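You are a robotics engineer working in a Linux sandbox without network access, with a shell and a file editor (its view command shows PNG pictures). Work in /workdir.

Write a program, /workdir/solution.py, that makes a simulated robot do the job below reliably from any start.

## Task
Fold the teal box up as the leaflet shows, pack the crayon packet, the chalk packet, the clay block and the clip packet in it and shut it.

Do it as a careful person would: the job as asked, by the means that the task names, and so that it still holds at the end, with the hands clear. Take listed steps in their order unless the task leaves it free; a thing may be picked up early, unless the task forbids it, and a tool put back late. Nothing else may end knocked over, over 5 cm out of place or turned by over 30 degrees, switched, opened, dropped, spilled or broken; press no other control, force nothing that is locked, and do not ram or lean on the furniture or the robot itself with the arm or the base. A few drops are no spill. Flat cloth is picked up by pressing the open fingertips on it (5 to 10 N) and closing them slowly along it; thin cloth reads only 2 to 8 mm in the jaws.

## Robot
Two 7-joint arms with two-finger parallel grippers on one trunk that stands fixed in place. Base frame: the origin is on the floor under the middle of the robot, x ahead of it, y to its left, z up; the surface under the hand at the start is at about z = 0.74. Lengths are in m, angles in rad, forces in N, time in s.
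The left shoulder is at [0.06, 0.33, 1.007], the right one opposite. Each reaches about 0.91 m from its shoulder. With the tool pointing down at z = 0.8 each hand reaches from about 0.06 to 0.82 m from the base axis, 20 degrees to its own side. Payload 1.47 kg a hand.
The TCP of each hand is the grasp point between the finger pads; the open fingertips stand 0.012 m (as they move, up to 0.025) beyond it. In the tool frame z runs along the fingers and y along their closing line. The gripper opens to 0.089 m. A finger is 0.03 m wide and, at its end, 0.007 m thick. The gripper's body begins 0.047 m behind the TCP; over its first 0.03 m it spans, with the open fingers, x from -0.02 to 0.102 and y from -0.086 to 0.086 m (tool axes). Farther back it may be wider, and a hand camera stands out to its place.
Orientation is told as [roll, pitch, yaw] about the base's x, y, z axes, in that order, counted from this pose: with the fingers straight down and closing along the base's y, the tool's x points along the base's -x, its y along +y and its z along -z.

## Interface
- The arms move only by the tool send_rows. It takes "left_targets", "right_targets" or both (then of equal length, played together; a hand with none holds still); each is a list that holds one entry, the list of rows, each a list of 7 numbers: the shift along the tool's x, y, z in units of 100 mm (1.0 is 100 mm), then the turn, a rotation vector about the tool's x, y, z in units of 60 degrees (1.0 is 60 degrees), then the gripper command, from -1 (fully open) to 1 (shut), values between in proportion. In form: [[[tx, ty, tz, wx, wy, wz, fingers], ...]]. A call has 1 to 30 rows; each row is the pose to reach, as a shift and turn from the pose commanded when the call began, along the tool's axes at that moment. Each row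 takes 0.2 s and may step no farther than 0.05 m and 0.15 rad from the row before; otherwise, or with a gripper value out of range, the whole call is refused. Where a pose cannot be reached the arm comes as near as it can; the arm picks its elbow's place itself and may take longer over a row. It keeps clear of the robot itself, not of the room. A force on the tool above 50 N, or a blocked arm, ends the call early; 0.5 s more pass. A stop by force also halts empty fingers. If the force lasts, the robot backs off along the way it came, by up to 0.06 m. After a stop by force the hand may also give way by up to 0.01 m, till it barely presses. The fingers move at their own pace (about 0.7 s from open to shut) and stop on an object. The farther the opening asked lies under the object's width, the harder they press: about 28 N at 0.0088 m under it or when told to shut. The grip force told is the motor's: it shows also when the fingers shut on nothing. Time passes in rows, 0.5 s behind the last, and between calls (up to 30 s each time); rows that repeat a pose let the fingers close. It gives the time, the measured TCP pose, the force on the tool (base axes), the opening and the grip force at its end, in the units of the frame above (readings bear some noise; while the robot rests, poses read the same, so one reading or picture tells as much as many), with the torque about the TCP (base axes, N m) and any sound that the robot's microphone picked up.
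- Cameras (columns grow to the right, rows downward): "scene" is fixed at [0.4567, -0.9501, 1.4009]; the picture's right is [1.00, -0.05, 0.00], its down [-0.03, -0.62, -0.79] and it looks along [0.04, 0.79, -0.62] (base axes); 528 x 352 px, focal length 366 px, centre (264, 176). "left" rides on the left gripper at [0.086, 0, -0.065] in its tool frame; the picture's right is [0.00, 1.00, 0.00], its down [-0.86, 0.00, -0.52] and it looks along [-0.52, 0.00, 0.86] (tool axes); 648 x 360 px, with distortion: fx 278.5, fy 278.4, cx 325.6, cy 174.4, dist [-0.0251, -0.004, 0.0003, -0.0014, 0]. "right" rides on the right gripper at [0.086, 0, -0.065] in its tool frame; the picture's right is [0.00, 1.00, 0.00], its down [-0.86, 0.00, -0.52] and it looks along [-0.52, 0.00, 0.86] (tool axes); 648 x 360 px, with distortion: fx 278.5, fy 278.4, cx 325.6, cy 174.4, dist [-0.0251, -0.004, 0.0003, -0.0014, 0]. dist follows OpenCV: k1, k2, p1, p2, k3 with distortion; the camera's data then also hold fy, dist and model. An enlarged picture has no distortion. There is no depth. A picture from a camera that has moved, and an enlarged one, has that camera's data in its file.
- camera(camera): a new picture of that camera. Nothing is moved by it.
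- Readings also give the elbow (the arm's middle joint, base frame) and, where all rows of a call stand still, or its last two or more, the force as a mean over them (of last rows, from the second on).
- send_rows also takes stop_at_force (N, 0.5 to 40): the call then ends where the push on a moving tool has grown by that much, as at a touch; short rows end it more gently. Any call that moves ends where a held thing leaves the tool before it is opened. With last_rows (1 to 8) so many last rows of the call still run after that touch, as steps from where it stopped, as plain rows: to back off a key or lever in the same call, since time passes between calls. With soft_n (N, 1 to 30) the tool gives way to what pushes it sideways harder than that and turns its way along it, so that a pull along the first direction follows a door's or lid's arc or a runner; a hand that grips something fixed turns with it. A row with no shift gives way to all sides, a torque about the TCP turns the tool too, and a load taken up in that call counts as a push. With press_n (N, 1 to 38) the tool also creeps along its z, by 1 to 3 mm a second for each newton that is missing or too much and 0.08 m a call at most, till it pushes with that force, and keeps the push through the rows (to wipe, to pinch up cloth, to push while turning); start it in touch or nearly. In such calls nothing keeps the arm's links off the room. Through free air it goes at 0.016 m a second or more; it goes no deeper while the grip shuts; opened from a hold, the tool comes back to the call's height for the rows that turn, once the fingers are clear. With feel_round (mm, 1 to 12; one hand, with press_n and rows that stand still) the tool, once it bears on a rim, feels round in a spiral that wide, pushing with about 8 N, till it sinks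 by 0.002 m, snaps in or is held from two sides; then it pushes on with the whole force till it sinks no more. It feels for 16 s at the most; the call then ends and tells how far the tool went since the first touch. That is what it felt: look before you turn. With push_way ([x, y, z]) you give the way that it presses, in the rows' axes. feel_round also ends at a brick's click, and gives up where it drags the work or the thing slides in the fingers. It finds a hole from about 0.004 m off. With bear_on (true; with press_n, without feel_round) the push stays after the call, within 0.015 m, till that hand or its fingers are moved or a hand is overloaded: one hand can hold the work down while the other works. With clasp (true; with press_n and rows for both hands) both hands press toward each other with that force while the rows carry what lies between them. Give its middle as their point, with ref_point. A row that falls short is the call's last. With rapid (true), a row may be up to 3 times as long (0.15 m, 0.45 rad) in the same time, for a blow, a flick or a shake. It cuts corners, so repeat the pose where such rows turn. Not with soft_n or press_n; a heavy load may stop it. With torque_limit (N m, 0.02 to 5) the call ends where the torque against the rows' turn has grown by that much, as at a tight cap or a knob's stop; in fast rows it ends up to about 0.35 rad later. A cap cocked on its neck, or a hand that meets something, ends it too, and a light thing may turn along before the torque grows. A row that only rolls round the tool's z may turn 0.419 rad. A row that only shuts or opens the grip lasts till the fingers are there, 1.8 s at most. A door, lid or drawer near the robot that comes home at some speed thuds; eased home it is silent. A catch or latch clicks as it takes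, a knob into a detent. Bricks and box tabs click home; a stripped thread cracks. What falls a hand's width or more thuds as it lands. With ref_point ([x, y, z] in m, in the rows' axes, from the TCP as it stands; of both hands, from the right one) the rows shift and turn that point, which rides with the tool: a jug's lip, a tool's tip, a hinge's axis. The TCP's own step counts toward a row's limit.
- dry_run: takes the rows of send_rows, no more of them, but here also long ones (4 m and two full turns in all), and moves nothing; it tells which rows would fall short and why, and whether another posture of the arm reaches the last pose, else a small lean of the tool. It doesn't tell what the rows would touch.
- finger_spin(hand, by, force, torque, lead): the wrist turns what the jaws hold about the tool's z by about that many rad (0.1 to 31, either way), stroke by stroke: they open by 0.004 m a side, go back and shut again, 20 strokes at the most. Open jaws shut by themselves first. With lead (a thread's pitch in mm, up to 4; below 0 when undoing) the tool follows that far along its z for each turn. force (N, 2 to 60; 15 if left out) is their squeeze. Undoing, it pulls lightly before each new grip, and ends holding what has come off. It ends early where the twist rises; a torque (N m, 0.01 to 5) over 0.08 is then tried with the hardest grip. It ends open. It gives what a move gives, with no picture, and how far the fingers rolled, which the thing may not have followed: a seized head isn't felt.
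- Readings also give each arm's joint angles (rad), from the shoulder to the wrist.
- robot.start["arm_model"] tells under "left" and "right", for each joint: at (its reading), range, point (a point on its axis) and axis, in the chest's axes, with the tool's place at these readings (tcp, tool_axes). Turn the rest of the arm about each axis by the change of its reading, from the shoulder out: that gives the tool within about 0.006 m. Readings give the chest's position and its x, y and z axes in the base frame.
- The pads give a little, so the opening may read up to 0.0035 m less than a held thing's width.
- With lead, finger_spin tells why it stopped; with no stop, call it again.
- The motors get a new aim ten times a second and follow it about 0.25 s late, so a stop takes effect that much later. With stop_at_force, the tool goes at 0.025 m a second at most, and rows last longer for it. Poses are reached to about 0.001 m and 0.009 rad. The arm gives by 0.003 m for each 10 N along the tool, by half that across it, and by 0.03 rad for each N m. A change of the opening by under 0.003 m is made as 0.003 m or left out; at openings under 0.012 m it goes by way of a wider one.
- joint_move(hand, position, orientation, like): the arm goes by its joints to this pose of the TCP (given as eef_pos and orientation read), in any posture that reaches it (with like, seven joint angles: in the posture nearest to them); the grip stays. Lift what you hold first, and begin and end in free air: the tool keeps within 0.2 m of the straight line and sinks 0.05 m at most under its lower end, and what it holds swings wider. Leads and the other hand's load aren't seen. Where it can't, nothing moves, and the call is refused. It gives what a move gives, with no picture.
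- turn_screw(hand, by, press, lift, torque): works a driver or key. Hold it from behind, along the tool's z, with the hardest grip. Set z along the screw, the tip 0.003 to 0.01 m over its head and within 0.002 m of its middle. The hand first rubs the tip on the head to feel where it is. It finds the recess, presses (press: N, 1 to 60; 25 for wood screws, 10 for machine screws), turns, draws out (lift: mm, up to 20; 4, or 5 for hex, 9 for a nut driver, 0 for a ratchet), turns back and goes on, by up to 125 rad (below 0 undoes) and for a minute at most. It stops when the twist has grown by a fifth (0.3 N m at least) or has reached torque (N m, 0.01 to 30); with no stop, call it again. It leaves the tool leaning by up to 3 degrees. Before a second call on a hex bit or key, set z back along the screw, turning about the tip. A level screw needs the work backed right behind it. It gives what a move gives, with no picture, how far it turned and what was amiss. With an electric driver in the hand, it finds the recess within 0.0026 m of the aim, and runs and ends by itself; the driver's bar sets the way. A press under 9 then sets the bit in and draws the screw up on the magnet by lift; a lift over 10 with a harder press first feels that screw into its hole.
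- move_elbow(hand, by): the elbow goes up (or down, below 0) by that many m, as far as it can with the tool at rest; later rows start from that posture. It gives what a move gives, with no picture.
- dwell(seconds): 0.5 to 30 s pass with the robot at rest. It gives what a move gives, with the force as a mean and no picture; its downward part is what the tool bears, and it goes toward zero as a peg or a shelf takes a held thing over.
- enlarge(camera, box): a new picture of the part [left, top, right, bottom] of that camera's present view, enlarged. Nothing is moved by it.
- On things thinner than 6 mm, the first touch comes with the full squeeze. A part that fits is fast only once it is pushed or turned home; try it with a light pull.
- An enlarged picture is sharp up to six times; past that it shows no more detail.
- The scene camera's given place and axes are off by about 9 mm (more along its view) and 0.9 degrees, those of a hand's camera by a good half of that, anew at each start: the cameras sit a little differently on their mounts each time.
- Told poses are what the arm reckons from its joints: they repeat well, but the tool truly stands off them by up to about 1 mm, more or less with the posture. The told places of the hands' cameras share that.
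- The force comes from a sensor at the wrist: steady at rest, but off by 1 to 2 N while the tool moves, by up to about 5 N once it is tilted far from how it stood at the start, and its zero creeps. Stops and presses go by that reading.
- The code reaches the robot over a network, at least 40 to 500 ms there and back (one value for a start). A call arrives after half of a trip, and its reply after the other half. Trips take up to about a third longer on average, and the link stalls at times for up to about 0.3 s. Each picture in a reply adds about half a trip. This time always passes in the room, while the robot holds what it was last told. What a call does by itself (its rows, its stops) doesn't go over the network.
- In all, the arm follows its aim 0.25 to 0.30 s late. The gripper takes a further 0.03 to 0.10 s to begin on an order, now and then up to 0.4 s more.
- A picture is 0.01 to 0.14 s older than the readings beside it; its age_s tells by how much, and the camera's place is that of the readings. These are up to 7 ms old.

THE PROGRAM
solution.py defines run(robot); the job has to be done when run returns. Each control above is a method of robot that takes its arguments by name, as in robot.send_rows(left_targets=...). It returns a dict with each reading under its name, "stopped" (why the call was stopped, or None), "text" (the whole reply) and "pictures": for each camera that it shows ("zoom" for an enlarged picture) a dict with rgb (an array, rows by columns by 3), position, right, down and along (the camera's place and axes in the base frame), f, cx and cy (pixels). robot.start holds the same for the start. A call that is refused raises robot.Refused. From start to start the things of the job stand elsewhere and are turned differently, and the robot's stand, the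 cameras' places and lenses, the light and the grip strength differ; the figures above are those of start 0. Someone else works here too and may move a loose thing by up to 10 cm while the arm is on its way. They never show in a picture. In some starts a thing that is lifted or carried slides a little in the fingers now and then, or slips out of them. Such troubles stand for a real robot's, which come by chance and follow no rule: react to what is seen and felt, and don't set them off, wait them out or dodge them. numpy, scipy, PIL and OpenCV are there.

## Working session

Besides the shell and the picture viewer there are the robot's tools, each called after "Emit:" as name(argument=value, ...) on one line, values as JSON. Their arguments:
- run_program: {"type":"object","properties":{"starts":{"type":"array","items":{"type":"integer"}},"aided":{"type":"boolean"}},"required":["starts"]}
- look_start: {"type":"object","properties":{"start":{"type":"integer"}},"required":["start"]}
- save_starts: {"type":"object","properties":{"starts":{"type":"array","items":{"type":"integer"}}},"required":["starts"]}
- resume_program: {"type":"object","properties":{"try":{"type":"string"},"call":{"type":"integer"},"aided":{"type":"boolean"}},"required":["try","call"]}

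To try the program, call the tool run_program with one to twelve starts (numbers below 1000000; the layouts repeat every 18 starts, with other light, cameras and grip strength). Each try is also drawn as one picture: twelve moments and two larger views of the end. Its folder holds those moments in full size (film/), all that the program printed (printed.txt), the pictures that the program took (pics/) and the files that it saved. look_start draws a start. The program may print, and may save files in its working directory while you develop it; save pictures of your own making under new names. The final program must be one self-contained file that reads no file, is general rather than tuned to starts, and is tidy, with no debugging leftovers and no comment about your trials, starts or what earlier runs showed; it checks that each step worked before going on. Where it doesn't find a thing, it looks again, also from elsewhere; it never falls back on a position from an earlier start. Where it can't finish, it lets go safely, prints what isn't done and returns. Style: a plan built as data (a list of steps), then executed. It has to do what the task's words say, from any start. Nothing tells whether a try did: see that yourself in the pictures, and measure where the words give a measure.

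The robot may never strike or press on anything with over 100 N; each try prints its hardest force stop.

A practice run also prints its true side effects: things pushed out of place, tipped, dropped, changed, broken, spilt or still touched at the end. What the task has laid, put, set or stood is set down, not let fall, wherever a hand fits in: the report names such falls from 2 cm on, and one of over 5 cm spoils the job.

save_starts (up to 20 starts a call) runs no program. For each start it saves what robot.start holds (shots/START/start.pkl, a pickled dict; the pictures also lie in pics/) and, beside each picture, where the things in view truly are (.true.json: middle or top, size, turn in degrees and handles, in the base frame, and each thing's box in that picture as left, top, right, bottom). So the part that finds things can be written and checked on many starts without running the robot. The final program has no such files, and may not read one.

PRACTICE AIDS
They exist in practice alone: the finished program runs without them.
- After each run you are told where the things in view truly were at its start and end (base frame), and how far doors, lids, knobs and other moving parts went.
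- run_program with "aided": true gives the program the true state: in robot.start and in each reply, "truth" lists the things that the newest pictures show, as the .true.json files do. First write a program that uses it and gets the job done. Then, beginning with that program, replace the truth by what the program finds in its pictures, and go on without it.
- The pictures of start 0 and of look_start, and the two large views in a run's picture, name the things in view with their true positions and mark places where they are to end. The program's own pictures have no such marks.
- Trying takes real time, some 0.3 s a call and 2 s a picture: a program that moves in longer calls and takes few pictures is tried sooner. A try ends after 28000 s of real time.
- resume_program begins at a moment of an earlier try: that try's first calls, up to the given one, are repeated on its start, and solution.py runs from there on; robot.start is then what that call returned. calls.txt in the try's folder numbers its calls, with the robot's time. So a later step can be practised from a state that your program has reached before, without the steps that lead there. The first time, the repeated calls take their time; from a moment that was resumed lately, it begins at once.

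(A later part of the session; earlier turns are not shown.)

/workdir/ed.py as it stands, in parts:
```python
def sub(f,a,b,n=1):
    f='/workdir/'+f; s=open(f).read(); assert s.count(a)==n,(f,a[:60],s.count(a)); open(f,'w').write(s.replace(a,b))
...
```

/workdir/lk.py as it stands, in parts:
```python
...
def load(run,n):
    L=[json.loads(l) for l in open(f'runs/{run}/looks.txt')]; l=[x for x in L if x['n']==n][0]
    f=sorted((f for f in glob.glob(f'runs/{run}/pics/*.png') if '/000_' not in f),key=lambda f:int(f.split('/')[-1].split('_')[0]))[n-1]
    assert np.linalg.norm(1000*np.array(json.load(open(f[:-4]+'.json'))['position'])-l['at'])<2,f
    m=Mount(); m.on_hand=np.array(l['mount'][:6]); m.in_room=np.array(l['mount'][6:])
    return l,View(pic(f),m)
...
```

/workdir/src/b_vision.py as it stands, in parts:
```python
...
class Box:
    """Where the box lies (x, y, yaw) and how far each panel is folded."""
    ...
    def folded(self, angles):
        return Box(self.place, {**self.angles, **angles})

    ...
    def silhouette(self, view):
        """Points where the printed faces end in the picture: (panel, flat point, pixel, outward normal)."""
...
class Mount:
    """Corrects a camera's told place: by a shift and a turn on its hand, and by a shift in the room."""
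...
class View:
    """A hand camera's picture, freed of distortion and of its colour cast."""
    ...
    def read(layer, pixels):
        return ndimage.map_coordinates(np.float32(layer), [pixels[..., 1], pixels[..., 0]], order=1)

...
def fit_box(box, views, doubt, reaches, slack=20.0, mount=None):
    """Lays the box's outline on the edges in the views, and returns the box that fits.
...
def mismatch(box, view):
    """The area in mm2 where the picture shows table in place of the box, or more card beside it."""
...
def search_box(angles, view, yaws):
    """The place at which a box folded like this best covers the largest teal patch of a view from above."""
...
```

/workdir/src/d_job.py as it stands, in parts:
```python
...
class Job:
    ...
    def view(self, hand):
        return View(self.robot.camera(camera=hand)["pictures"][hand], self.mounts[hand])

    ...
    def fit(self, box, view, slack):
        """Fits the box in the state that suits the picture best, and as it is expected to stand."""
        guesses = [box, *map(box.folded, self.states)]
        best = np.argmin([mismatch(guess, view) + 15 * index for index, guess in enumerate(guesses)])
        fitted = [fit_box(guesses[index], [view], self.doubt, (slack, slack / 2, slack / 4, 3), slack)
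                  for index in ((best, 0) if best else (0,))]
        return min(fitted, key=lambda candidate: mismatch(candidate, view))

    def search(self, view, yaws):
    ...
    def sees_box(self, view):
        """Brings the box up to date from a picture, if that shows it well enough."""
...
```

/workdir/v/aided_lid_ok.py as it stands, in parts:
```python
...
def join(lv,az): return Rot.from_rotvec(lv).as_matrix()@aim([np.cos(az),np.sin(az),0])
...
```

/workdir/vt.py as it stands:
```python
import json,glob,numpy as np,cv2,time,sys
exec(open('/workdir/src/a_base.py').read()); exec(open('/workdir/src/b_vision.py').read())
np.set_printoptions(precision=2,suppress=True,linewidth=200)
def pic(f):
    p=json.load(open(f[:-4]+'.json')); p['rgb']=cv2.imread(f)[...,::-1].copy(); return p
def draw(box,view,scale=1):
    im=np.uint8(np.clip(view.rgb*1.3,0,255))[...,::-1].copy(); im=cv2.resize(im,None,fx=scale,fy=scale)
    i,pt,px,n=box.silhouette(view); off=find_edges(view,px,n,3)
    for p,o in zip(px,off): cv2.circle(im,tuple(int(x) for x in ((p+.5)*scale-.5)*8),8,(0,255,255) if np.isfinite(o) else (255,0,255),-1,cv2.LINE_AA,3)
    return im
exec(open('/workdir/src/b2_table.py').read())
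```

View /workdir/v/m.png

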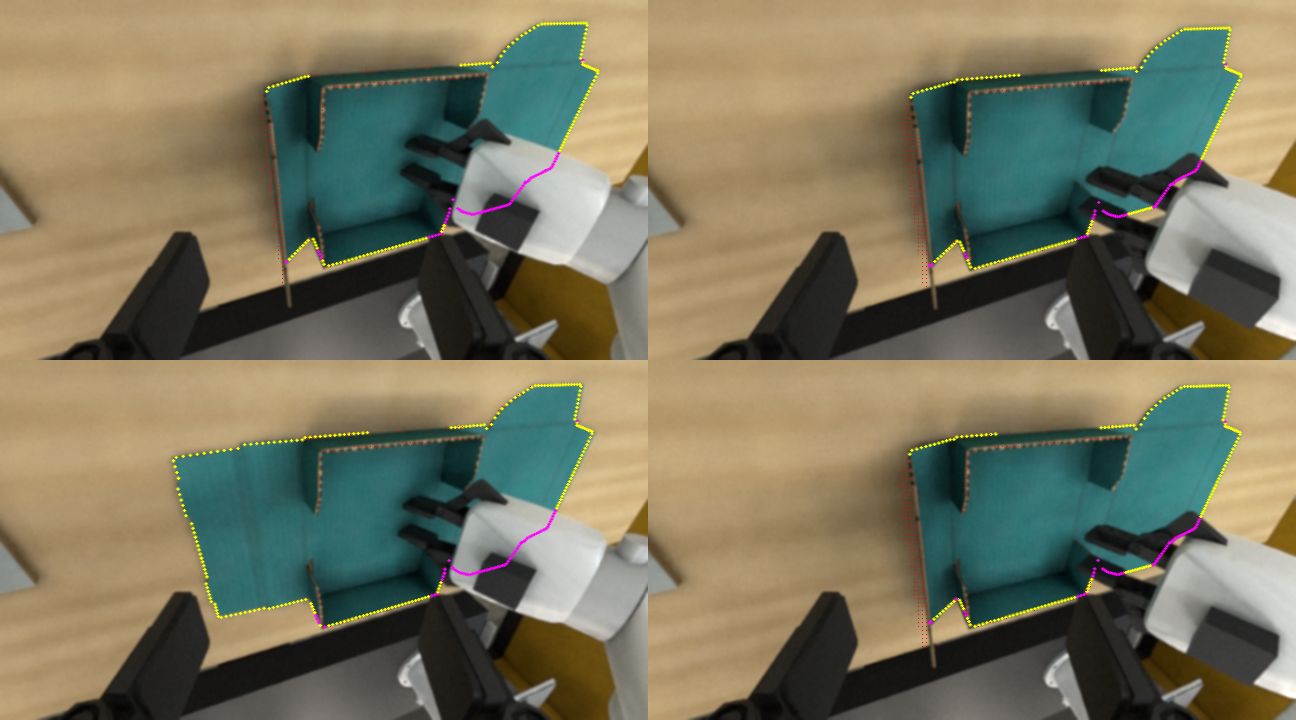

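```bash
cd /workdir && ls runs/080_start105/pics | grep png | head -40 | tr '\n' ' '; cat runs/080_start105/printed.txt; sed -n 40,200p runs/080_start105/calls.txt | cut -c1-110 | grep -nE "camera|stop|dwell" | head -60; cat src/c_arms.py
```

```text
000_left.png 000_right.png 000_scene.png 004_left.png 008_right.png 010_right.png 013_right.png 015_right.png 018_right.png 020_left.png 024_left.png 026_left.png 030_right.png 034_right.png 039_right.png 059_right.png 068_left.png 070_right.png 073_right.png 077_right.png 086_right.png 091_right.png 112_left.png 115_right.png 117_right.png 120_right.png 132_right.png 136_right.png 140_right.png 153_left.png 155_right.png 157_right.png 161_right.png 172_right.png 179_right.png 183_right.png 196_left.png 199_right.png 201_right.png 204_right.png Could not fold the right side up: the right side stands at only 65 degrees
Could not fold the right side up: the right hand was stopped: stopped in row 16 (right hand): the force on the tool passed its limit at 56 N (the readings are from after the stop); the commanded pose is now the measured one
Could not fold the right side up: the right hand was stopped: stopped in row 11 (right hand): the force on the tool passed its limit at 51 N (the readings are from after the stop); the commanded pose is now the measured one
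Could not fold the right side up: the edge slipped off the finger
Could not fold the front wall up: the box does not look as expected
Could not fold the front wall up: the box does not look as expected
Could not pack the crayon packet: a finger landed on something
The box is folded, packed and shut.
3:42 83.2 s dwell
7:46 91.0 s camera
14:53 103.1 s camera
16:55 107.4 s camera
18:57 109.6 s camera
21:60 116.6 s camera
28:67 134.5 s camera
32:71 141.6 s camera
50:89 174.6 s camera
52:91 179.8 s camera
54:93 181.9 s camera
57:96 188.5 s camera
67:106 208.8 s camera
70:109 213.9 s camera
74:113 220.9 s camera
85:124 241.4 s camera
87:126 245.7 s camera
89:128 247.8 s camera
92:131 254.2 s camera
102:141 270.9 s camera
108:147 286.1 s camera
112:151 293.7 s camera
124:163 317.3 s camera
126:165 321.6 s camera
128:167 323.7 s camera
131:170 330.1 s camera
134:173 335.2 s camera
138:177 342.3 s camera
144:183 361.1 s dwell
148:187 368.2 s camera
153:192 374.7 s camera
157:196 381.4 s camera
# ---------------------------------------------------------------- arms

EASY_PLACE = {"left": (580, 220, 1080), "right": (540, -380, 1080)}
EASY_POSTURE = (0.5, 0.25, -0.45, 1.8, 0.2, 1.1, 0.0)


class Arms:
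    """Turns paths of (pose, opening) into rows, and keeps the poses that the robot counts from."""

    def __init__(self, robot):
        self.robot = robot
        self.reply = robot.start
        self.aimed = {hand: self.pose(hand) for hand in HANDS}
        self.opening = {hand: min(OPEN, self.width(hand)) for hand in HANDS}
        self.pressing = {}
        self.clicks = 0

    def pose(self, hand):
        axes = Rotation.from_euler("xyz", self.reply[hand + "_orientation"]).as_matrix()
        return frame(axes @ np.diag([-1.0, 1.0, -1.0]), 1000 * np.array(self.reply[hand + "_eef_pos"]))

    def width(self, hand):
        return 1000 * self.reply[hand + "_gripper_width"]

    def force(self, hand):
        return np.array(self.reply.get(hand + "_mean force", self.reply[hand + "_contact_force"]))

    def dwell(self, seconds):
        self.reply = self.robot.dwell(seconds=seconds)

    def move(self, hand, path, **options):
        return self.move_both({hand: path}, **options)

    def nudge(self, hand, step, **options):
        return self.move(hand, [(shifted(self.aimed[hand], step), self.opening[hand])], **options)

    def grip(self, hand, opening):
        self.move(hand, [(self.aimed[hand], opening)], rest=3)
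        return self.width(hand)

    def move_both(self, paths, speed=200, wait=0, rest=0, chances=5, **options):
        """Follows the paths side by side. Tells whether they were followed to their ends."""
        last = {hand: (self.aimed[hand], self.opening[hand]) for hand in paths}
        rows = [last] * wait
        for waypoints in zip(*paths.values()):
            goal = dict(zip(paths, waypoints))
            count = max(self._row_count(last[hand][0], goal[hand][0], speed) for hand in paths)
            rows += [{hand: self._between(last[hand], goal[hand], (i + 1) / count) for hand in paths}
                     for i in range(count)]
            last = goal
        return self._play(rows + [last] * rest, chances, options)

    @staticmethod
    def _row_count(start, end, speed):
        angle = Rotation.from_matrix(start[:3, :3].T @ end[:3, :3]).magnitude()
        distance = np.linalg.norm(end[:3, 3] - start[:3, 3])
        return max(1, int(np.ceil(max(distance / (0.2 * speed), angle / 0.145) - 1e-6)))

    @staticmethod
    def _between(start, end, part):
        (first, first_width), (second, second_width) = start, end
        swing = Rotation.from_matrix(first[:3, :3].T @ second[:3, :3]).as_rotvec()
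        axes = first[:3, :3] @ Rotation.from_rotvec(swing * part).as_matrix()
        return (frame(axes, first[:3, 3] + part * (second[:3, 3] - first[:3, 3])),
                first_width + part * (second_width - first_width))

    def _row(self, hand, pose, opening):
        step = np.linalg.inv(self.aimed[hand]) @ pose
        swing = Rotation.from_matrix(step[:3, :3]).as_rotvec(degrees=True)
        return [float(x) for x in (*step[:3, 3] / 100, *swing / 60, np.clip(1 - 2 * opening / OPEN, -1, 1))]

    def _play(self, rows, chances, options):
        count = 1
        while count < min(30, len(rows)):
            if max(np.linalg.norm(self._row(hand, *goal)[3:6]) for hand, goal in rows[count].items()) > 2.8:
                break
            count += 1
        targets = {hand + "_targets": [[self._row(hand, *row[hand]) for row in rows[:count]]] for hand in rows[0]}
        self.reply = reply = self.robot.send_rows(**targets, **options)
        self.clicks += sum(line.count("click") for line in reply["text"].splitlines() if "heard" in line)
        short = re.search(r"(left|right) hand out of reach.*?row (\d+)", reply["text"])
        if reply["stopped"]:
            found = re.search(r"row (\d+)", reply["stopped"])
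            count = min(int(found.group(1)), count) - 1 if found else 0
            if not self._after_stop(rows[count]):
                return False
        else:
            count = min(int(short.group(2)), count) if short else count
            for hand, (pose, opening) in rows[count - 1].items():
                self.aimed[hand] = self.pose(hand) if short and short.group(1) == hand else pose
                self.opening[hand] = opening
                if "press_n" in options:
                    self.recount(hand)
        if count == len(rows):
            return True
        chances -= bool(reply["stopped"] or short)
        rest = {hand: [row[hand] for row in rows[count:]] for hand in rows[0]}
        return chances >= 0 and self.move_both(rest, speed=240, chances=chances, **options)

    def _after_stop(self, row):
        """Both hands now count from where they stand, so a holding hand has to press again.

        Tells whether the path may go on, as it may when card slipped off the fingers or jolted the holding hand.
        """
        reply = self.reply
        self.aimed = {hand: self.pose(hand) for hand in HANDS}
        self.opening.update({hand: opening for hand, (_, opening) in row.items()})
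        holders = [hand for hand in self.pressing if hand not in row]
        for hand in holders:
            self.move(hand, [(self.pressing[hand][1], self.opening[hand])], speed=40)
        self.reply = reply
        return any(words in reply["stopped"] for words in ["held thing", *(f"({hand} hand)" for hand in holders)])

    def _swing(self, hand, goal):
        """The turn about the vertical to the goal's bearing that keeps the last joint in range."""
        start = self.aimed[hand]
        swing = unaim(goal[:3, :3])[0] - unaim(start[:3, :3])[0]
        arm_swing = bearing(goal[:3, 3] - SHOULDER[hand]) - bearing(start[:3, 3] - SHOULDER[hand])
        joint = np.degrees(self.reply[hand + "_joint angles"][6])
        sense = 1 if hand == "left" else -1
        return min(swing + 360 * np.arange(-2, 3), key=lambda s: abs(joint + sense * (s - arm_swing)))

    def travel(self, hand, goal, opening, height=120, speed=230):
        """Goes up to `height` above the table, across, and down to the goal."""
        start = self.aimed[hand]
        (first, first_lean), (_, lean) = unaim(start[:3, :3]), unaim(goal[:3, :3])
        swing = self._swing(hand, goal)
        here, there = (np.append(pose[:2, 3], max(pose[2, 3], TABLE + height)) for pose in (start, goal))
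        angle = np.hypot(swing, np.linalg.norm(lean - first_lean))
        count = int(max(np.linalg.norm(there - here) / (0.19 * speed), angle / 7.8)) + 1
        path = [(frame(start[:3, :3], here), self.opening[hand])] if here[2] > start[2, 3] else []
        for part in np.arange(1, count + 1) / count:
            axes = aim(heading(first + part * swing), first_lean + part * (lean - first_lean))
            path.append((frame(axes, here + part * (there - here)), opening))
        if not self.move(hand, path + [(goal, opening)], speed=speed):
            raise Failed(f"the {hand} hand did not get through")
        if self.recount(hand):
            self.move(hand, [(goal, opening)], speed=60)

    def is_wound_up(self, hand):
        """Whether the wrist has flipped over or a joint has wandered toward its end; both cost reach."""
        joints = np.degrees(self.reply[hand + "_joint angles"])
        leaning_back = joints[1] < -15 and joints[0] > 80
        return joints[5] < -20 or leaning_back or np.abs(joints[[0, 2, 4]]).max() > 115

    def settle(self, hand, goal, opening, height=120):
        """Travels to the goal, and comes there anew if the arm is wound up."""
        self.travel(hand, goal, opening, height)
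        if self.is_wound_up(hand):
            self.unwind(hand)
            self.travel(hand, goal, opening, height)

    def unwind(self, hand):
        """Takes the arm into an easy posture, high above the table."""
        start, opening = self.aimed[hand], self.opening[hand]
        roll = np.degrees(self.reply[hand + "_joint angles"][6]) / (4 if hand == "left" else -4)
        axes = start[:3, :3] @ turn(Z, roll)
        above = np.append(start[:2, 3], max(start[2, 3], TABLE + 200))
        self.move(hand, [(frame(axes, above), opening), (frame(axes, EASY_PLACE[hand]), opening)])
        self.reply = self.robot.joint_move(hand=hand, position=[x / 1000 for x in EASY_PLACE[hand]],
                                           orientation=[0.0, 0.0, np.pi], like=list(EASY_POSTURE))
        self.aimed[hand] = self.pose(hand)

    def recount(self, hand):
        """Counts from where the hand stands if that is off its aim. Tells whether it was."""
        aimed, pose = self.aimed[hand], self.pose(hand)
        if Rotation.from_matrix(aimed[:3, :3].T @ pose[:3, :3]).magnitude() > 0.04:
            self.aimed[hand] = pose
        elif np.linalg.norm(pose[:3, 3] - aimed[:3, 3]) > 2.2:
            self.aimed[hand] = frame(aimed[:3, :3], pose[:3, 3])
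        return self.aimed[hand] is not aimed
```

```bash
cd /workdir && cat > t17.py <<'E'
from vt import *
R='runs/080_start105/pics/'
m=Mount()
vs=[View(pic(R+f'{n:03d}_right.png'),m) for n in (8,13,15,18)]
b=search_box(None,vs[0],np.arange(0,360,15)); b=fit_box(b,[vs[0]],{},(30,15,7,3),30)
b=fit_box(b,vs,{},(20,10,5,3,3),mount=m); print(b.place,b.error,m.on_hand)
def stray(box,view):
    i,pt,px,n=box.silhouette(view)
    inner,outer=(px+s*3*n for s in (-1,1))
    return int(((view.read(view.wood,inner)>0.9)|(view.read(view.teal,outer)>0.9)).sum())
ims=[]
for n in (39,59,77,91,120,140,161,183,204):
    try: v=View(pic(R+f'{n:03d}_right.png'),m)
    except Exception as e: print(n,e); continue
    b0=search_box(None,v,np.arange(-20,21,10)); b0=fit_box(b0,[v],{},(30,15,7,3),30)
    out=[]
    for a in (0,20,40,50,60,70,80,90):
        g=b0.folded({'right side':a,'right front ear':-16,'right back ear':-16})
        f=fit_box(g,[v],{'right side':10,'right front ear':15,'right back ear':15},(16,8,4,3),16)
        out.append(f"{a}:{mismatch(g,v):.0f}>{f.angles['right side']:.0f}/{mismatch(f,v):.0f}/{stray(f,v)}")
    print(n,b0.place,' '.join(out)); ims.append(draw(b0,v))
while len(ims)%3: ims.append(ims[0]*0)
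cv2.imwrite('v/m.png',cv2.resize(np.vstack([np.hstack(ims[i:i+3]) for i in range(0,len(ims),3)]),None,fx=.75,fy=.75))
E
python3 t17.py
```

```text
[ 420.92 -172.82   -4.07] 0.25539028618837056 [ 1.13  2.67  2.65 -0.28 -0.07 -0.05]
39 [ 420.66 -173.73   -4.11] 0:654>-1/0/0 20:132>-1/0/0 40:316>-0/0/0 50:276>67/688/47 60:868>67/688/29 70:688>68/688/27 80:628>68/688/26 90:2298>68/802/46
59 [ 427.   -174.67   -3.53] 0:656>-0/0/0 20:266>0/0/0 40:133>63/591/44 50:375>64/271/42 60:402>64/271/43 70:760>65/271/42 80:992>65/271/38 90:3163>65/271/32
77 [ 425.97 -174.59   -3.44] 0:754>-0/0/0 20:266>-0/0/0 40:133>0/0/0 50:705>67/865/45 60:930>67/753/44 70:989>68/953/44 80:877>68/1060/44 90:2514>68/995/36
91 [ 426.35 -175.08   -3.52] 0:753>-1/0/0 20:199>-0/0/0 40:133>0/0/0 50:590>67/1012/44 60:752>67/1012/37 70:925>67/1012/34 80:1118>68/1118/45 90:2491>68/1118/39
120 [ 443.81 -181.19   -0.94] 0:1330>-11/963/20 20:1440>-11/857/16 40:2286>74/0/0 50:1484>74/0/0 60:300>74/0/0 70:0>74/0/0 80:0>74/0/0 90:1152>75/0/0
140 [ 453.28 -101.46   -0.27] 0:1405>-9/789/16 20:1186>-9/749/16 40:1385>73/0/0 50:1174>73/0/0 60:197>73/0/0 70:0>74/0/0 80:0>74/0/0 90:1405>74/0/0
161 [ 464.22 -102.12    1.05] 0:991>-13/404/18 20:1182>-12/470/18 40:1514>78/0/0 50:1414>78/0/0 60:572>78/0/0 70:0>78/0/0 80:0>78/0/0 90:398>78/0/0
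183 [453.37 -91.39   0.52] 0:901>-12/620/19 20:1343>-11/620/19 40:1709>77/0/0 50:1162>77/0/0 60:574>77/0/0 70:0>77/0/0 80:0>78/0/0 90:638>78/0/0
204 [452.86 -89.9    0.23] 0:1559>1/349/17 20:848>2/349/15 40:472>62/0/0 50:149>63/0/0 60:0>63/0/0 70:0>63/0/0 80:491>63/0/0 90:2247>63/0/0
```

View /workdir/v/m.png

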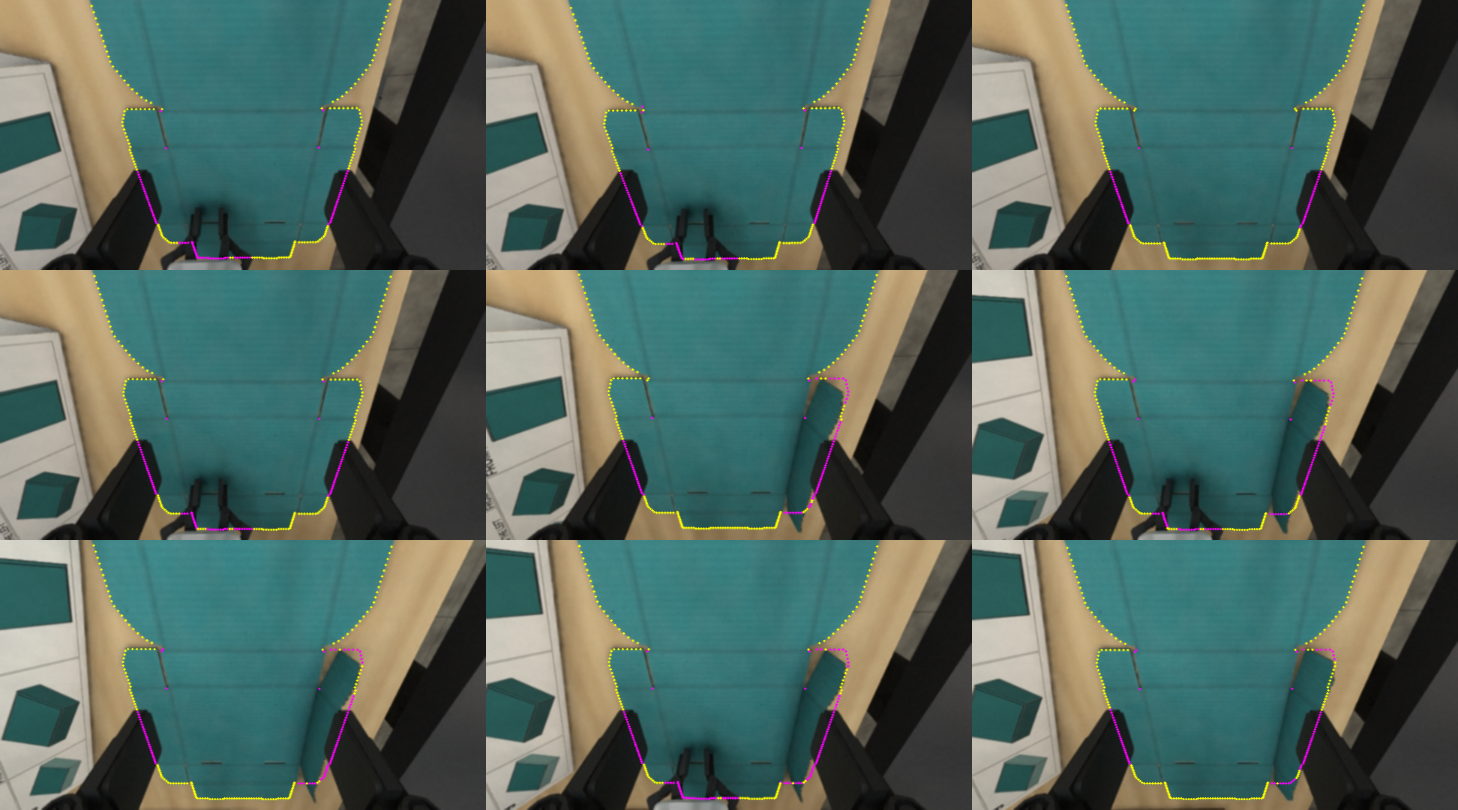

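```bash
cd /workdir && cat ev2.py; ls runs/*/looks.txt | wc -l; ls runs/*/looks.txt | tail -40 | tr '\n' ' '; nproc; cat build.py
```

```text
"""ev2.py RUN..: Job.sees_box on the logged looks with states"""
from lk import *
from multiprocessing import Pool
exec(open('src/c_arms.py').read()); exec(open('src/d_job.py').read())
def one(a):
    run,n=a
    l,v=load(run,n)
    if not l['truth'] or not l['states']: return None
    j=Job.__new__(Job); j.box=Box(l['place'],l['angles']); j.doubt=l['doubt']; j.setbacks=0
    j.states=[s for s in l['states'] if len(s)>1 or max(s.values())<=100]
    ok=j.sees_box(v); b=j.box
    d={k:(round(b.angles[k]),round(l['now'][k])) for k in l['states'][0] if k in l['now']}
    return run,n,l['step'],ok,np.round(b.place[:2]-l['truth'][:2],1),round(b.error,2),round(mismatch(b,v)),d
if __name__=='__main__':
    jobs=[]
    for run in sys.argv[1:]:
        run=run.replace('runs/','')
        seen={int(m) for m in re.findall(r'LOOK #(\d+)',open(f'runs/{run}/log.txt').read())}
        jobs+=[(run,n) for n in sorted(seen) if n>8]
    R=[r for r in Pool(2).map(one,jobs) if r]
    print(len(R))
    for r in R:
        if not r[3] or r[6]>800 or abs(r[4]).max()>4 or any(abs(a-b)>(8 if 'ear' in k or k in('wall top','inner wall') else 4) for k,(a,b) in r[7].items()): print(*r)
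74
runs/062_start40/looks.txt runs/063_start36/looks.txt runs/064_start36/looks.txt runs/065_start38/looks.txt runs/066_start36/looks.txt runs/066_start37/looks.txt runs/066_start39/looks.txt runs/066_start41/looks.txt runs/066_start44/looks.txt runs/066_start45/looks.txt runs/066_start46/looks.txt runs/066_start48/looks.txt runs/067_start44/looks.txt runs/068_start44/looks.txt runs/069_start47/looks.txt runs/069_start49/looks.txt runs/069_start50/looks.txt runs/069_start51/looks.txt runs/069_start52/looks.txt runs/069_start53/looks.txt runs/069_start54/looks.txt runs/069_start62/looks.txt runs/070_start62/looks.txt runs/071_start62/looks.txt runs/072_start62/looks.txt runs/073_start55/looks.txt runs/073_start56/looks.txt runs/073_start58/looks.txt runs/073_start60/looks.txt runs/073_start61/looks.txt runs/073_start63/looks.txt runs/073_start65/looks.txt runs/073_start80/looks.txt runs/074_start65/looks.txt runs/077_start98/looks.txt runs/078_start116/looks.txt runs/078_start98/looks.txt runs/079_start96/looks.txt runs/081_start100/looks.txt runs/081_start105/looks.txt 2
"""build.py [final] | build.py FIRST LAST [RUN]  -> solution.py"""
import sys,json,glob,re
parts=[open('/workdir/src/'+f).read().strip('\n') for f in('a_base.py','b_vision.py','b2_table.py','c_arms.py','d_job.py','e_pack.py')]
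src='\n\n\n'.join(parts[:5])+'\n\n'+parts[5]+'\n'
if sys.argv[1]!='final':
    first,last=int(sys.argv[1]),int(sys.argv[2]); state=None
    if len(sys.argv)>3:
        d=glob.glob(f'/workdir/runs/{sys.argv[3]}')[0]
        i,t,state=[s for s in map(json.loads,open(d+'/states.txt')) if s[0]==first][-1]
        calls=[l for l in open(d+'/calls.txt')]
        print('state time',t); 
        for l in calls:
            m=re.findall(r'(\d+\.\d+) s',l) or re.findall(r'(\d+\.\d+)',l)
            if m and abs(float(m[0])-t)<0.35: print(l.strip()[:100])
    src+=open('/workdir/dev.py').read().replace('__FIRST__',str(first)).replace('__LAST__',str(last)).replace('__STATE__',repr(state)).replace('__FILE__','True')
open('/workdir/solution.py','w').write(src)
import os
if os.environ.get('PROBE'): open('/workdir/solution.py','a').write('\n'+open(os.environ['PROBE']).read())
```

```bash
cd /workdir && cat > e2.py <<'E'
from ed import sub
f='src/d_job.py'
sub(f,'''        """Fits the box in the state that suits the picture best, and as it is expected to stand."""
        guesses = [box, *map(box.folded, self.states)]
        best = np.argmin([mismatch(guess, view) + 15 * index for index, guess in enumerate(guesses)])
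        fitted = [fit_box(guesses[index], [view], self.doubt, (slack, slack / 2, slack / 4, 3), slack)
                  for index in ((best, 0) if best else (0,))]
        return min(fitted, key=lambda candidate: mismatch(candidate, view))
''','''        """Fits the box in one state after another, the likeliest first, until one suits the picture."""
        guesses, fitted, costs = [box, *map(box.folded, self.states)], [], []
        for index in np.argsort([mismatch(guess, view) + 15 * index for index, guess in enumerate(guesses)]):
            fitted.append(fit_box(guesses[index], [view], self.doubt, (slack, slack / 2, slack / 4, 3), slack))
            costs.append(mismatch(fitted[-1], view) + 15 * len(costs))
            if min(costs) < 15 * len(costs):
                break
        return fitted[np.argmin(costs)]
''')
E
cat ed.py; PYTHONPATH=. python3 e2.py
cat > ev3.py <<'E'
"""ev3.py RUN..: old against new Job.fit"""
from lk import *
from multiprocessing import Pool
exec(open('src/c_arms.py').read())
exec(open('src_bak_080/d_job.py').read()); Old=Job
exec(open('src/d_job.py').read()); New=Job
def one(a):
    run,n=a
    try: l,v=load(run,n)
    except Exception as e: return None
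    if not l['truth'] or not l['states']: return None
    out=[]
    for J in (Old,New):
        j=J.__new__(J); j.box=Box(l['place'],l['angles']); j.doubt=l['doubt']; j.setbacks=0
        j.states=[s for s in l['states'] if len(s)>1 or max(s.values())<=100]
        t=time.process_time(); ok=j.sees_box(v); b=j.box; t=time.process_time()-t
        out.append((ok,np.round(b.place[:2]-l['truth'][:2],1),round(mismatch(b,v)),np.array([round(b.angles[k]) for k in l['states'][0] if k in l['now']]),round(t,1)))
    return run,n,l['step'],[round(l['now'][k]) for k in l['states'][0] if k in l['now']],*out
if __name__=='__main__':
    jobs=[]
    for run in sys.argv[1:]:
        run=run.replace('runs/','')
        seen={int(m) for m in re.findall(r'LOOK #(\d+)',open(f'runs/{run}/log.txt').read())}
        jobs+=[(run,n) for n in sorted(seen) if n>8]
    R=[r for r in Pool(2).map(one,jobs) if r]
    print(len(R),'time',np.mean([r[4][4] for r in R]),np.mean([r[5][4] for r in R]),max(r[5][4] for r in R))
    for r in R:
        a,b=r[4:]
        if a[0]!=b[0] or abs(a[1]-b[1]).max()>1 or abs(a[3]-b[3]).max()>2: print(*r[:4],*a,'|',*b)
E
time OMP_NUM_THREADS=1 python3 ev3.py runs/069_* runs/073_* runs/074_* runs/078_* runs/079_* runs/081_*
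```

```text
def sub(f,a,b,n=1):
    f='/workdir/'+f; s=open(f).read(); assert s.count(a)==n,(f,a[:60],s.count(a)); open(f,'w').write(s.replace(a,b))
def between(f,a,b,new):
    f='/workdir/'+f; s=open(f).read(); assert s.count(a)==1,(a,s.count(a)); i=s.index(a); j=s.index(b,i+len(a)); open(f,'w').write(s[:i]+new+s[j:])
313 time 0.502555910543131 0.5038338658146965 2.8
069_start47 29 8 [42, 24, 6] True [ 1.3 -1.6] 828 [40 32  8] 0.4 | True [ 0.8 -1.8] 0 [37 27  9] 0.9
069_start62 37 8 [42, 37, 6] True [ 0.1 -0.7] 1183 [38 32  8] 0.4 | True [-0.1 -0.7] 799 [38 48 16] 1.1
069_start62 44 8 [40, 36, 6] True [ 0.4 -0.8] 987 [37 32  8] 0.5 | True [ 0.4 -0.9] 469 [34 48 16] 1.2
073_start56 36 8 [42, 39, 5] True [-0.8 -3.5] 616 [38 32  8] 0.4 | True [-0.7 -3.6] 0 [39 49  8] 0.6
073_start65 30 8 [42, 22, 6] False [-0.7  1.1] 1829 [42 32  8] 1.1 | True [ 0.9 -3. ] 0 [40 26  4] 0.9
081_start105 29 8 [41, 35, 8] False [-1.3  2.3] 706 [42 32  8] 1.0 | True [ 2.  -4.2] 55 [46 25  6] 1.2
081_start105 34 8 [41, 35, 8] False [0.1 1.4] 649 [42 31  8] 1.2 | True [ 0.2 -3.6] 376 [33 48 16] 1.2
081_start105 39 8 [41, 35, 8] False [0.1 1.6] 1071 [42 30  7] 1.1 | True [-0. -3.] 56 [46 22  6] 1.2
081_start105 40 8 [41, 35, 8] False [ 0.1 -3. ] 0 [43 33  8] 1.1 | True [ 0.2 -3.1] 378 [33 48 16] 1.2
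081_start105 45 8 [41, 35, 8] False [-0.1  1.2] 710 [42 32  6] 1.2 | True [ 1.2 -5.2] 570 [35 50 13] 1.3
real	3m16.182s
user	5m52.883s
sys	0m1.521s
```

```bash
cd /workdir && grep -h "stands at only" runs/06[2-9]*/printed.txt runs/07*/printed.txt runs/08*/printed.txt | cut -c1-140; grep -l "stands at only" runs/06[2-9]*/log.txt runs/07*/log.txt runs/08*/log.txt; for r in 073_start55 073_start60 079_start96 081_start100; do grep -E "crease:" runs/$r/log.txt | awk '{print}' | cut -c1-110 | sed -n 1,40p | awk 'length>0' | grep -E "s1[5-9][0-9]|g1[5-9][0-9]|w1[5-9][0-9]"; done
```

```text
Could not fold the right side up: the right side stands at only 3 degrees
Could not fold the right side up: the right side stands at only 78 degrees
Could not fold the left side up: the left side stands at only 13 degrees
Could not fold the right side up: the right side stands at only 15 degrees
Could not fold the right wing: the right wing stands at only 26 degrees
Could not fold the right side up: the right side stands at only 5 degrees
Could not fold the right side up: the right side stands at only 65 degrees
runs/066_start44/log.txt
runs/066_start45/log.txt
runs/073_start56/log.txt
 119    crease:1075 r -49.5 -19.9 20.7 w30.8 F -7 -1 14   rfe-52 rs154 rbe-52
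 488    crease:1075 r 55.7 -261.9 15.4 w30.5 F 2 0 5 off4  lw157
 554    crease:1075 r -52.4 -261.6 15.5 w30.5 F -1 1 5   rw156
 451    crease:1075 r 55.9 -262.0 15.5 w30.4 F 1 -1 4 off4  lw159
 520    crease:1075 r -53.0 -262.1 15.3 w29.6 F -2 -1 5   rw154
```

```bash
cd /workdir && grep -h "stands at only" runs/0[4-8]*/printed.txt | sed 's/.*: the//' | sort | uniq -c | sort -rn | head -30; for r in runs/069_* runs/073_* runs/081_*; do grep -E "crease:" $r/log.txt | grep -E " (rs|ls)1[3-9][0-9]" | cut -c1-100; done | head -40; grep -E "crease:|FAILED" runs/066_start45/log.txt runs/066_start44/log.txt runs/073_start56/log.txt| cut -c1-140 | head -60
```

```text
      1  right wing stands at only 87 degrees
      1  right wing stands at only 53 degrees
      1  right wing stands at only 26 degrees
      1  right wing stands at only 19 degrees
      1  right side stands at only 9 degrees
      1  right side stands at only 83 degrees
      1  right side stands at only 78 degrees
      1  right side stands at only 65 degrees
      1  right side stands at only 5 degrees
      1  right side stands at only 3 degrees
      1  right side stands at only 15 degrees
      1  left wing stands at only 88 degrees
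      1  left side stands at only 84 degrees
      1  left side stands at only 83 degrees
      1  left side stands at only 82 degrees
      1  left side stands at only 13 degrees
 106    crease:1071 r -52.8 -19.3 25.2 w32.0 F -9 -1 19 off7  rs146 rfe-23 rbe-23
 159    crease:1071 r 57.7 -19.3 23.8 w32.0 F 8 -0 13 off12  ls142 lfe-14 lbe-14
  98    crease:1071 r -49.4 -18.9 20.8 w31.1 F -6 2 13 off3  rs156 rfe-59 rbe-59
 145    crease:1071 r 57.7 -18.8 24.3 w31.1 F 7 1 12 off12  ls140 lfe-9 lbe-9
  94    crease:1071 r -51.1 -19.1 24.3 w32.0 F -10 -1 19 off6  rs145 rbe-20 rfe-20
 138    crease:1071 r 58.2 -19.4 25.5 w31.2 F 7 0 12 off14  lbe-12 ls141 lfe-12
 101    crease:1071 r -52.1 -19.0 20.9 w31.9 F -10 -1 17 off3  rs148 rfe-32 rbe-32
 150    crease:1071 r 57.1 -19.2 25.7 w31.2 F 7 -1 12 off13  ls142 lfe-13 lbe-13
 114    crease:1071 r -52.7 -19.2 25.0 w31.3 F -10 -3 19 off7  rs145 rfe-22 rbe-22
 168    crease:1071 r 58.3 -19.2 24.5 w31.3 F 6 0 12 off13  ls140 lfe-10 lbe-10
  93    crease:1071 r -51.2 -18.9 25.2 w31.2 F -8 -0 15 off7  rs143 rbe-16 rfe-16
 139    crease:1071 r 56.8 -19.1 25.0 w30.7 F 7 2 12 off12  ls141 lbe-11 lfe-11
 129    crease:1071 r -50.0 -19.3 25.9 w32.0 F -11 2 20 off8  rfe-25 rs147 rbe-25
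 181    crease:1071 r 57.1 -19.4 24.5 w31.6 F 7 1 12 off12  lfe-14 ls142 lbe-14
 227    crease:1071 r -52.8 -18.6 21.0 w33.2 F -13 -2 18 off4  rs145 rfe-21 rbe-20
 277    crease:1071 r 58.6 -17.5 24.3 w32.0 F 8 0 12 off13  ls142 lfe-15 lbe-15
 119    crease:1075 r -49.5 -19.9 20.7 w30.8 F -7 -1 14   rfe-52 rs154 rbe-52
 169    crease:1075 r 56.8 -18.0 24.8 w31.3 F 7 1 12 off12  lfe-10 ls140 lbe-10
 212    crease:1075 r -51.7 -19.2 25.1 w31.3 F -9 -0 18 off7  rs144 rfe-20 rbe-20
 265    crease:1075 r 58.4 -18.0 25.4 w31.3 F 7 2 13 off14  lbe-13 ls142 lfe-13
  94    crease:1075 r -52.4 -18.4 22.2 w31.9 F -11 -0 18 off5  rbe-20 rs145 rfe-20
 143    crease:1075 r 58.1 -17.1 25.3 w31.9 F 8 2 12 off14  lbe-15 ls143 lfe-15
  97    crease:1075 r -52.3 -18.8 24.7 w31.6 F -10 -3 20 off7  rs145 rfe-21 rbe-21
 146    crease:1075 r 58.0 -18.1 25.9 w30.8 F 6 0 11 off14  ls140 lbe-10 lfe-10
  88    crease:1075 r -52.7 -18.8 24.8 w31.2 F -11 3 20 off7  rfe-25 rs146 rbe-25
 133    crease:1075 r 57.7 -19.3 24.7 w31.5 F 8 2 13 off13  lfe-14 ls142 lbe-14
  99    crease:1075 r -51.5 -19.1 24.1 w31.9 F -10 -2 18 off6  rs144 rbe-19 rfe-19
 150    crease:1075 r 57.3 -17.7 25.8 w31.2 F 6 1 12 off13  ls141 lbe-12 lfe-12
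 110    crease:1075 r -54.0 -19.1 23.6 w32.0 F -11 -2 18 off7  rs145 rfe-21 rbe-21
 158    crease:1075 r 57.6 -18.7 24.1 w31.3 F 6 0 12 off12  ls141 lfe-12 lbe-12
  98    crease:1075 r -52.6 -19.2 22.6 w32.0 F -10 -1 17 off5  rs144 rfe-17 rbe-17
 146    crease:1075 r 58.4 -19.1 24.1 w31.7 F 8 0 13 off13  ls142 lfe-14 lbe-14
  93    crease:1083 r -51.8 -18.6 25.6 w31.3 F -10 -3 19 off8  rfe-20 rs145 rbe-20
 139    crease:1083 r 58.4 -18.7 26.9 w31.3 F 6 0 12 off15  lfe-12 ls141 lbe-12
  74    crease:1083 r -52.0 -19.2 19.8 w32.5 F -11 -2 16   rfe-26 rs146 rbe-26
 121    crease:1083 r 58.9 -18.5 25.0 w31.5 F 8 1 13 off14  lfe-14 ls142 lbe-14
runs/066_start45/log.txt:  85    crease:1060 r -143.3 49.1 8.1 w30.0 F -0 0 -0   
runs/066_start45/log.txt:  89    crease:1066 r -49.2 -18.5 22.5 w30.4 F -3 1 8 off5  rs131
runs/066_start45/log.txt: 100    crease:1068 r -100.4 23.4 86.3 w30.0 F 0 0 -0   rs78
runs/066_start45/log.txt: 104 FAILED 2 Failed('the right side stands at only 78 degrees')
runs/066_start45/log.txt: 153    crease:1066 r -51.8 -19.6 24.0 w32.4 F -13 -3 25 off11  rs150 rbe-34 rfe-34
runs/066_start45/log.txt: 166    crease:1068 r -101.6 24.4 86.1 w30.0 F -0 0 -0   rs95 rbe-41 rfe-41
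runs/066_start45/log.txt: 200    crease:1060 r 139.5 49.7 18.8 w30.0 F -0 1 0   
runs/066_start45/log.txt: 207    crease:1066 r 48.8 -20.1 14.8 w30.0 F -0 0 0   
runs/066_start45/log.txt: 219    crease:1068 r 100.2 23.8 84.9 w30.0 F -0 0 -0   
runs/066_start45/log.txt: 223 FAILED 3 Failed('the left side stands at only 13 degrees')
runs/066_start45/log.txt: 285    crease:1060 r 137.1 50.1 17.0 w30.0 F -0 0 0   
runs/066_start45/log.txt: 290    crease:1066 r 57.5 -18.2 26.5 w31.2 F 6 1 12 off14  
runs/066_start45/log.txt: 302    crease:1068 r 100.0 24.2 85.7 w30.0 F -0 0 0   ls86
runs/066_start45/log.txt: 616    crease:1060 r 131.6 -261.8 7.8 w30.0 F -1 0 0   
runs/066_start45/log.txt: 620    crease:1066 r 55.9 -262.0 15.3 w30.4 F 1 1 5 off4  lw158
runs/066_start45/log.txt: 629    crease:1068 r 91.1 -262.2 78.3 w30.0 F -0 0 0   lw94
runs/066_start45/log.txt: 689    crease:1060 r -131.5 -261.6 7.7 w29.6 F -0 -0 0   
runs/066_start45/log.txt: 693    crease:1066 r -52.0 -261.5 15.8 w30.0 F -2 2 6 off4  rw152
runs/066_start45/log.txt: 702    crease:1068 r -91.0 -261.5 78.6 w29.6 F -0 0 0   rw90
runs/066_start45/log.txt: 738    crease:1060 r 0.3 -335.4 10.3 w30.0 F -0 0 0   
runs/066_start45/log.txt: 741    crease:1066 r 1.6 -276.2 35.7 w30.4 F 0 -3 3 off4  f107
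runs/066_start45/log.txt: 748    crease:1068 r 0.3 -315.4 68.5 w30.0 F -0 0 0   f61
runs/066_start44/log.txt: 107 FAILED 2 Failed('the edge slipped off the finger')
runs/066_start44/log.txt: 159 FAILED 2 Failed('the edge slipped off the finger')
runs/066_start44/log.txt: 218 FAILED 2 Failed('the edge slipped off the finger')
runs/066_start44/log.txt: 270 FAILED 2 Failed('the edge slipped off the finger')
runs/066_start44/log.txt: 350    crease:1060 r -144.0 49.7 6.9 w30.1 F 1 0 0   
runs/066_start44/log.txt: 354    crease:1066 r -50.5 -19.6 17.8 w30.1 F 0 0 -0   
runs/066_start44/log.txt: 365    crease:1068 r -101.6 24.4 85.7 w30.1 F -0 0 -0   
runs/066_start44/log.txt: 371 FAILED 2 Failed('the right side stands at only 3 degrees')
runs/066_start44/log.txt: 442    crease:1060 r -143.6 49.7 7.6 w30.4 F 1 0 0   
runs/066_start44/log.txt: 446    crease:1066 r -52.4 -19.4 21.9 w32.3 F -11 -3 18 off4  rs144 rbe-20 rfe-20
runs/066_start44/log.txt: 458    crease:1068 r -102.1 23.4 86.4 w30.1 F -0 0 -0   rs87 rbe-15 rfe-15
runs/066_start44/log.txt: 488    crease:1060 r 143.4 49.4 7.2 w30.1 F -1 0 2   ls16
runs/066_start44/log.txt: 492    crease:1066 r 58.7 -18.9 24.6 w31.7 F 7 -1 13 off13  ls142 lfe-14 lbe-14
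runs/066_start44/log.txt: 504    crease:1068 r 100.9 23.6 86.1 w30.1 F -1 -0 0   ls87
runs/066_start44/log.txt: 797    crease:1060 r 132.3 -262.0 7.4 w29.6 F -1 -0 1   
runs/066_start44/log.txt: 801    crease:1066 r 56.2 -261.7 14.8 w30.1 F 1 -0 6 off4  lw160
runs/066_start44/log.txt: 810    crease:1068 r 91.3 -262.0 78.4 w29.6 F -0 -0 1   lw95
runs/066_start44/log.txt: 867    crease:1060 r -131.9 -261.8 7.2 w29.6 F 1 0 -0   
runs/066_start44/log.txt: 870    crease:1066 r -52.7 -261.9 13.9 w30.1 F -1 2 5   rw160
runs/066_start44/log.txt: 879    crease:1068 r -91.5 -261.9 78.2 w29.6 F 0 1 -0   rw94
runs/066_start44/log.txt: 912    crease:1060 r 0.3 -336.0 10.5 w30.1 F 0 1 -0   
runs/066_start44/log.txt: 915    crease:1066 r 0.5 -276.1 34.9 w30.4 F -1 -3 3   f110
runs/066_start44/log.txt: 921    crease:1068 r -0.5 -315.1 68.8 w30.1 F 0 1 -0   f63
runs/073_start56/log.txt: 127    crease:1069 r -143.4 49.9 7.8 w29.7 F 1 0 1   
runs/073_start56/log.txt: 130    crease:1075 r -50.1 -20.5 17.4 w29.7 F 0 0 -0   
runs/073_start56/log.txt: 143    crease:1077 r -100.2 24.1 85.8 w29.7 F -0 0 -0   
runs/073_start56/log.txt: 147 FAILED 2 Failed('the right side stands at only 15 degrees')
runs/073_start56/log.txt: 208    crease:1069 r -144.1 49.1 7.6 w29.7 F -1 1 2   rs14
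runs/073_start56/log.txt: 212    crease:1075 r -51.7 -19.2 25.1 w31.3 F -9 -0 18 off7  rs144 rfe-20 rbe-20
runs/073_start56/log.txt: 224    crease:1077 r -100.7 23.5 86.2 w29.7 F -0 0 -0   rs88 rfe-18 rbe-18
runs/073_start56/log.txt: 261    crease:1069 r 144.9 49.6 7.3 w29.7 F 0 0 1   ls14
runs/073_start56/log.txt: 265    crease:1075 r 58.4 -18.0 25.4 w31.3 F 7 2 13 off14  lbe-13 ls142 lfe-13
runs/073_start56/log.txt: 277    crease:1077 r 100.9 23.5 85.1 w29.7 F -0 0 -0   ls87
runs/073_start56/log.txt: 590    crease:1069 r 131.0 -262.2 7.0 w29.7 F -1 -0 0   
runs/073_start56/log.txt: 594    crease:1075 r 55.6 -262.6 15.4 w30.0 F 1 0 4 off4  lw160
runs/073_start56/log.txt: 603    crease:1077 r 91.2 -262.2 77.9 w29.7 F -1 -0 0   lw95
runs/073_start56/log.txt: 666    crease:1069 r -132.0 -262.5 7.1 w29.7 F -1 0 0   
runs/073_start56/log.txt: 670    crease:1075 r -52.8 -261.9 15.5 w30.0 F -2 0 5   rw154
```

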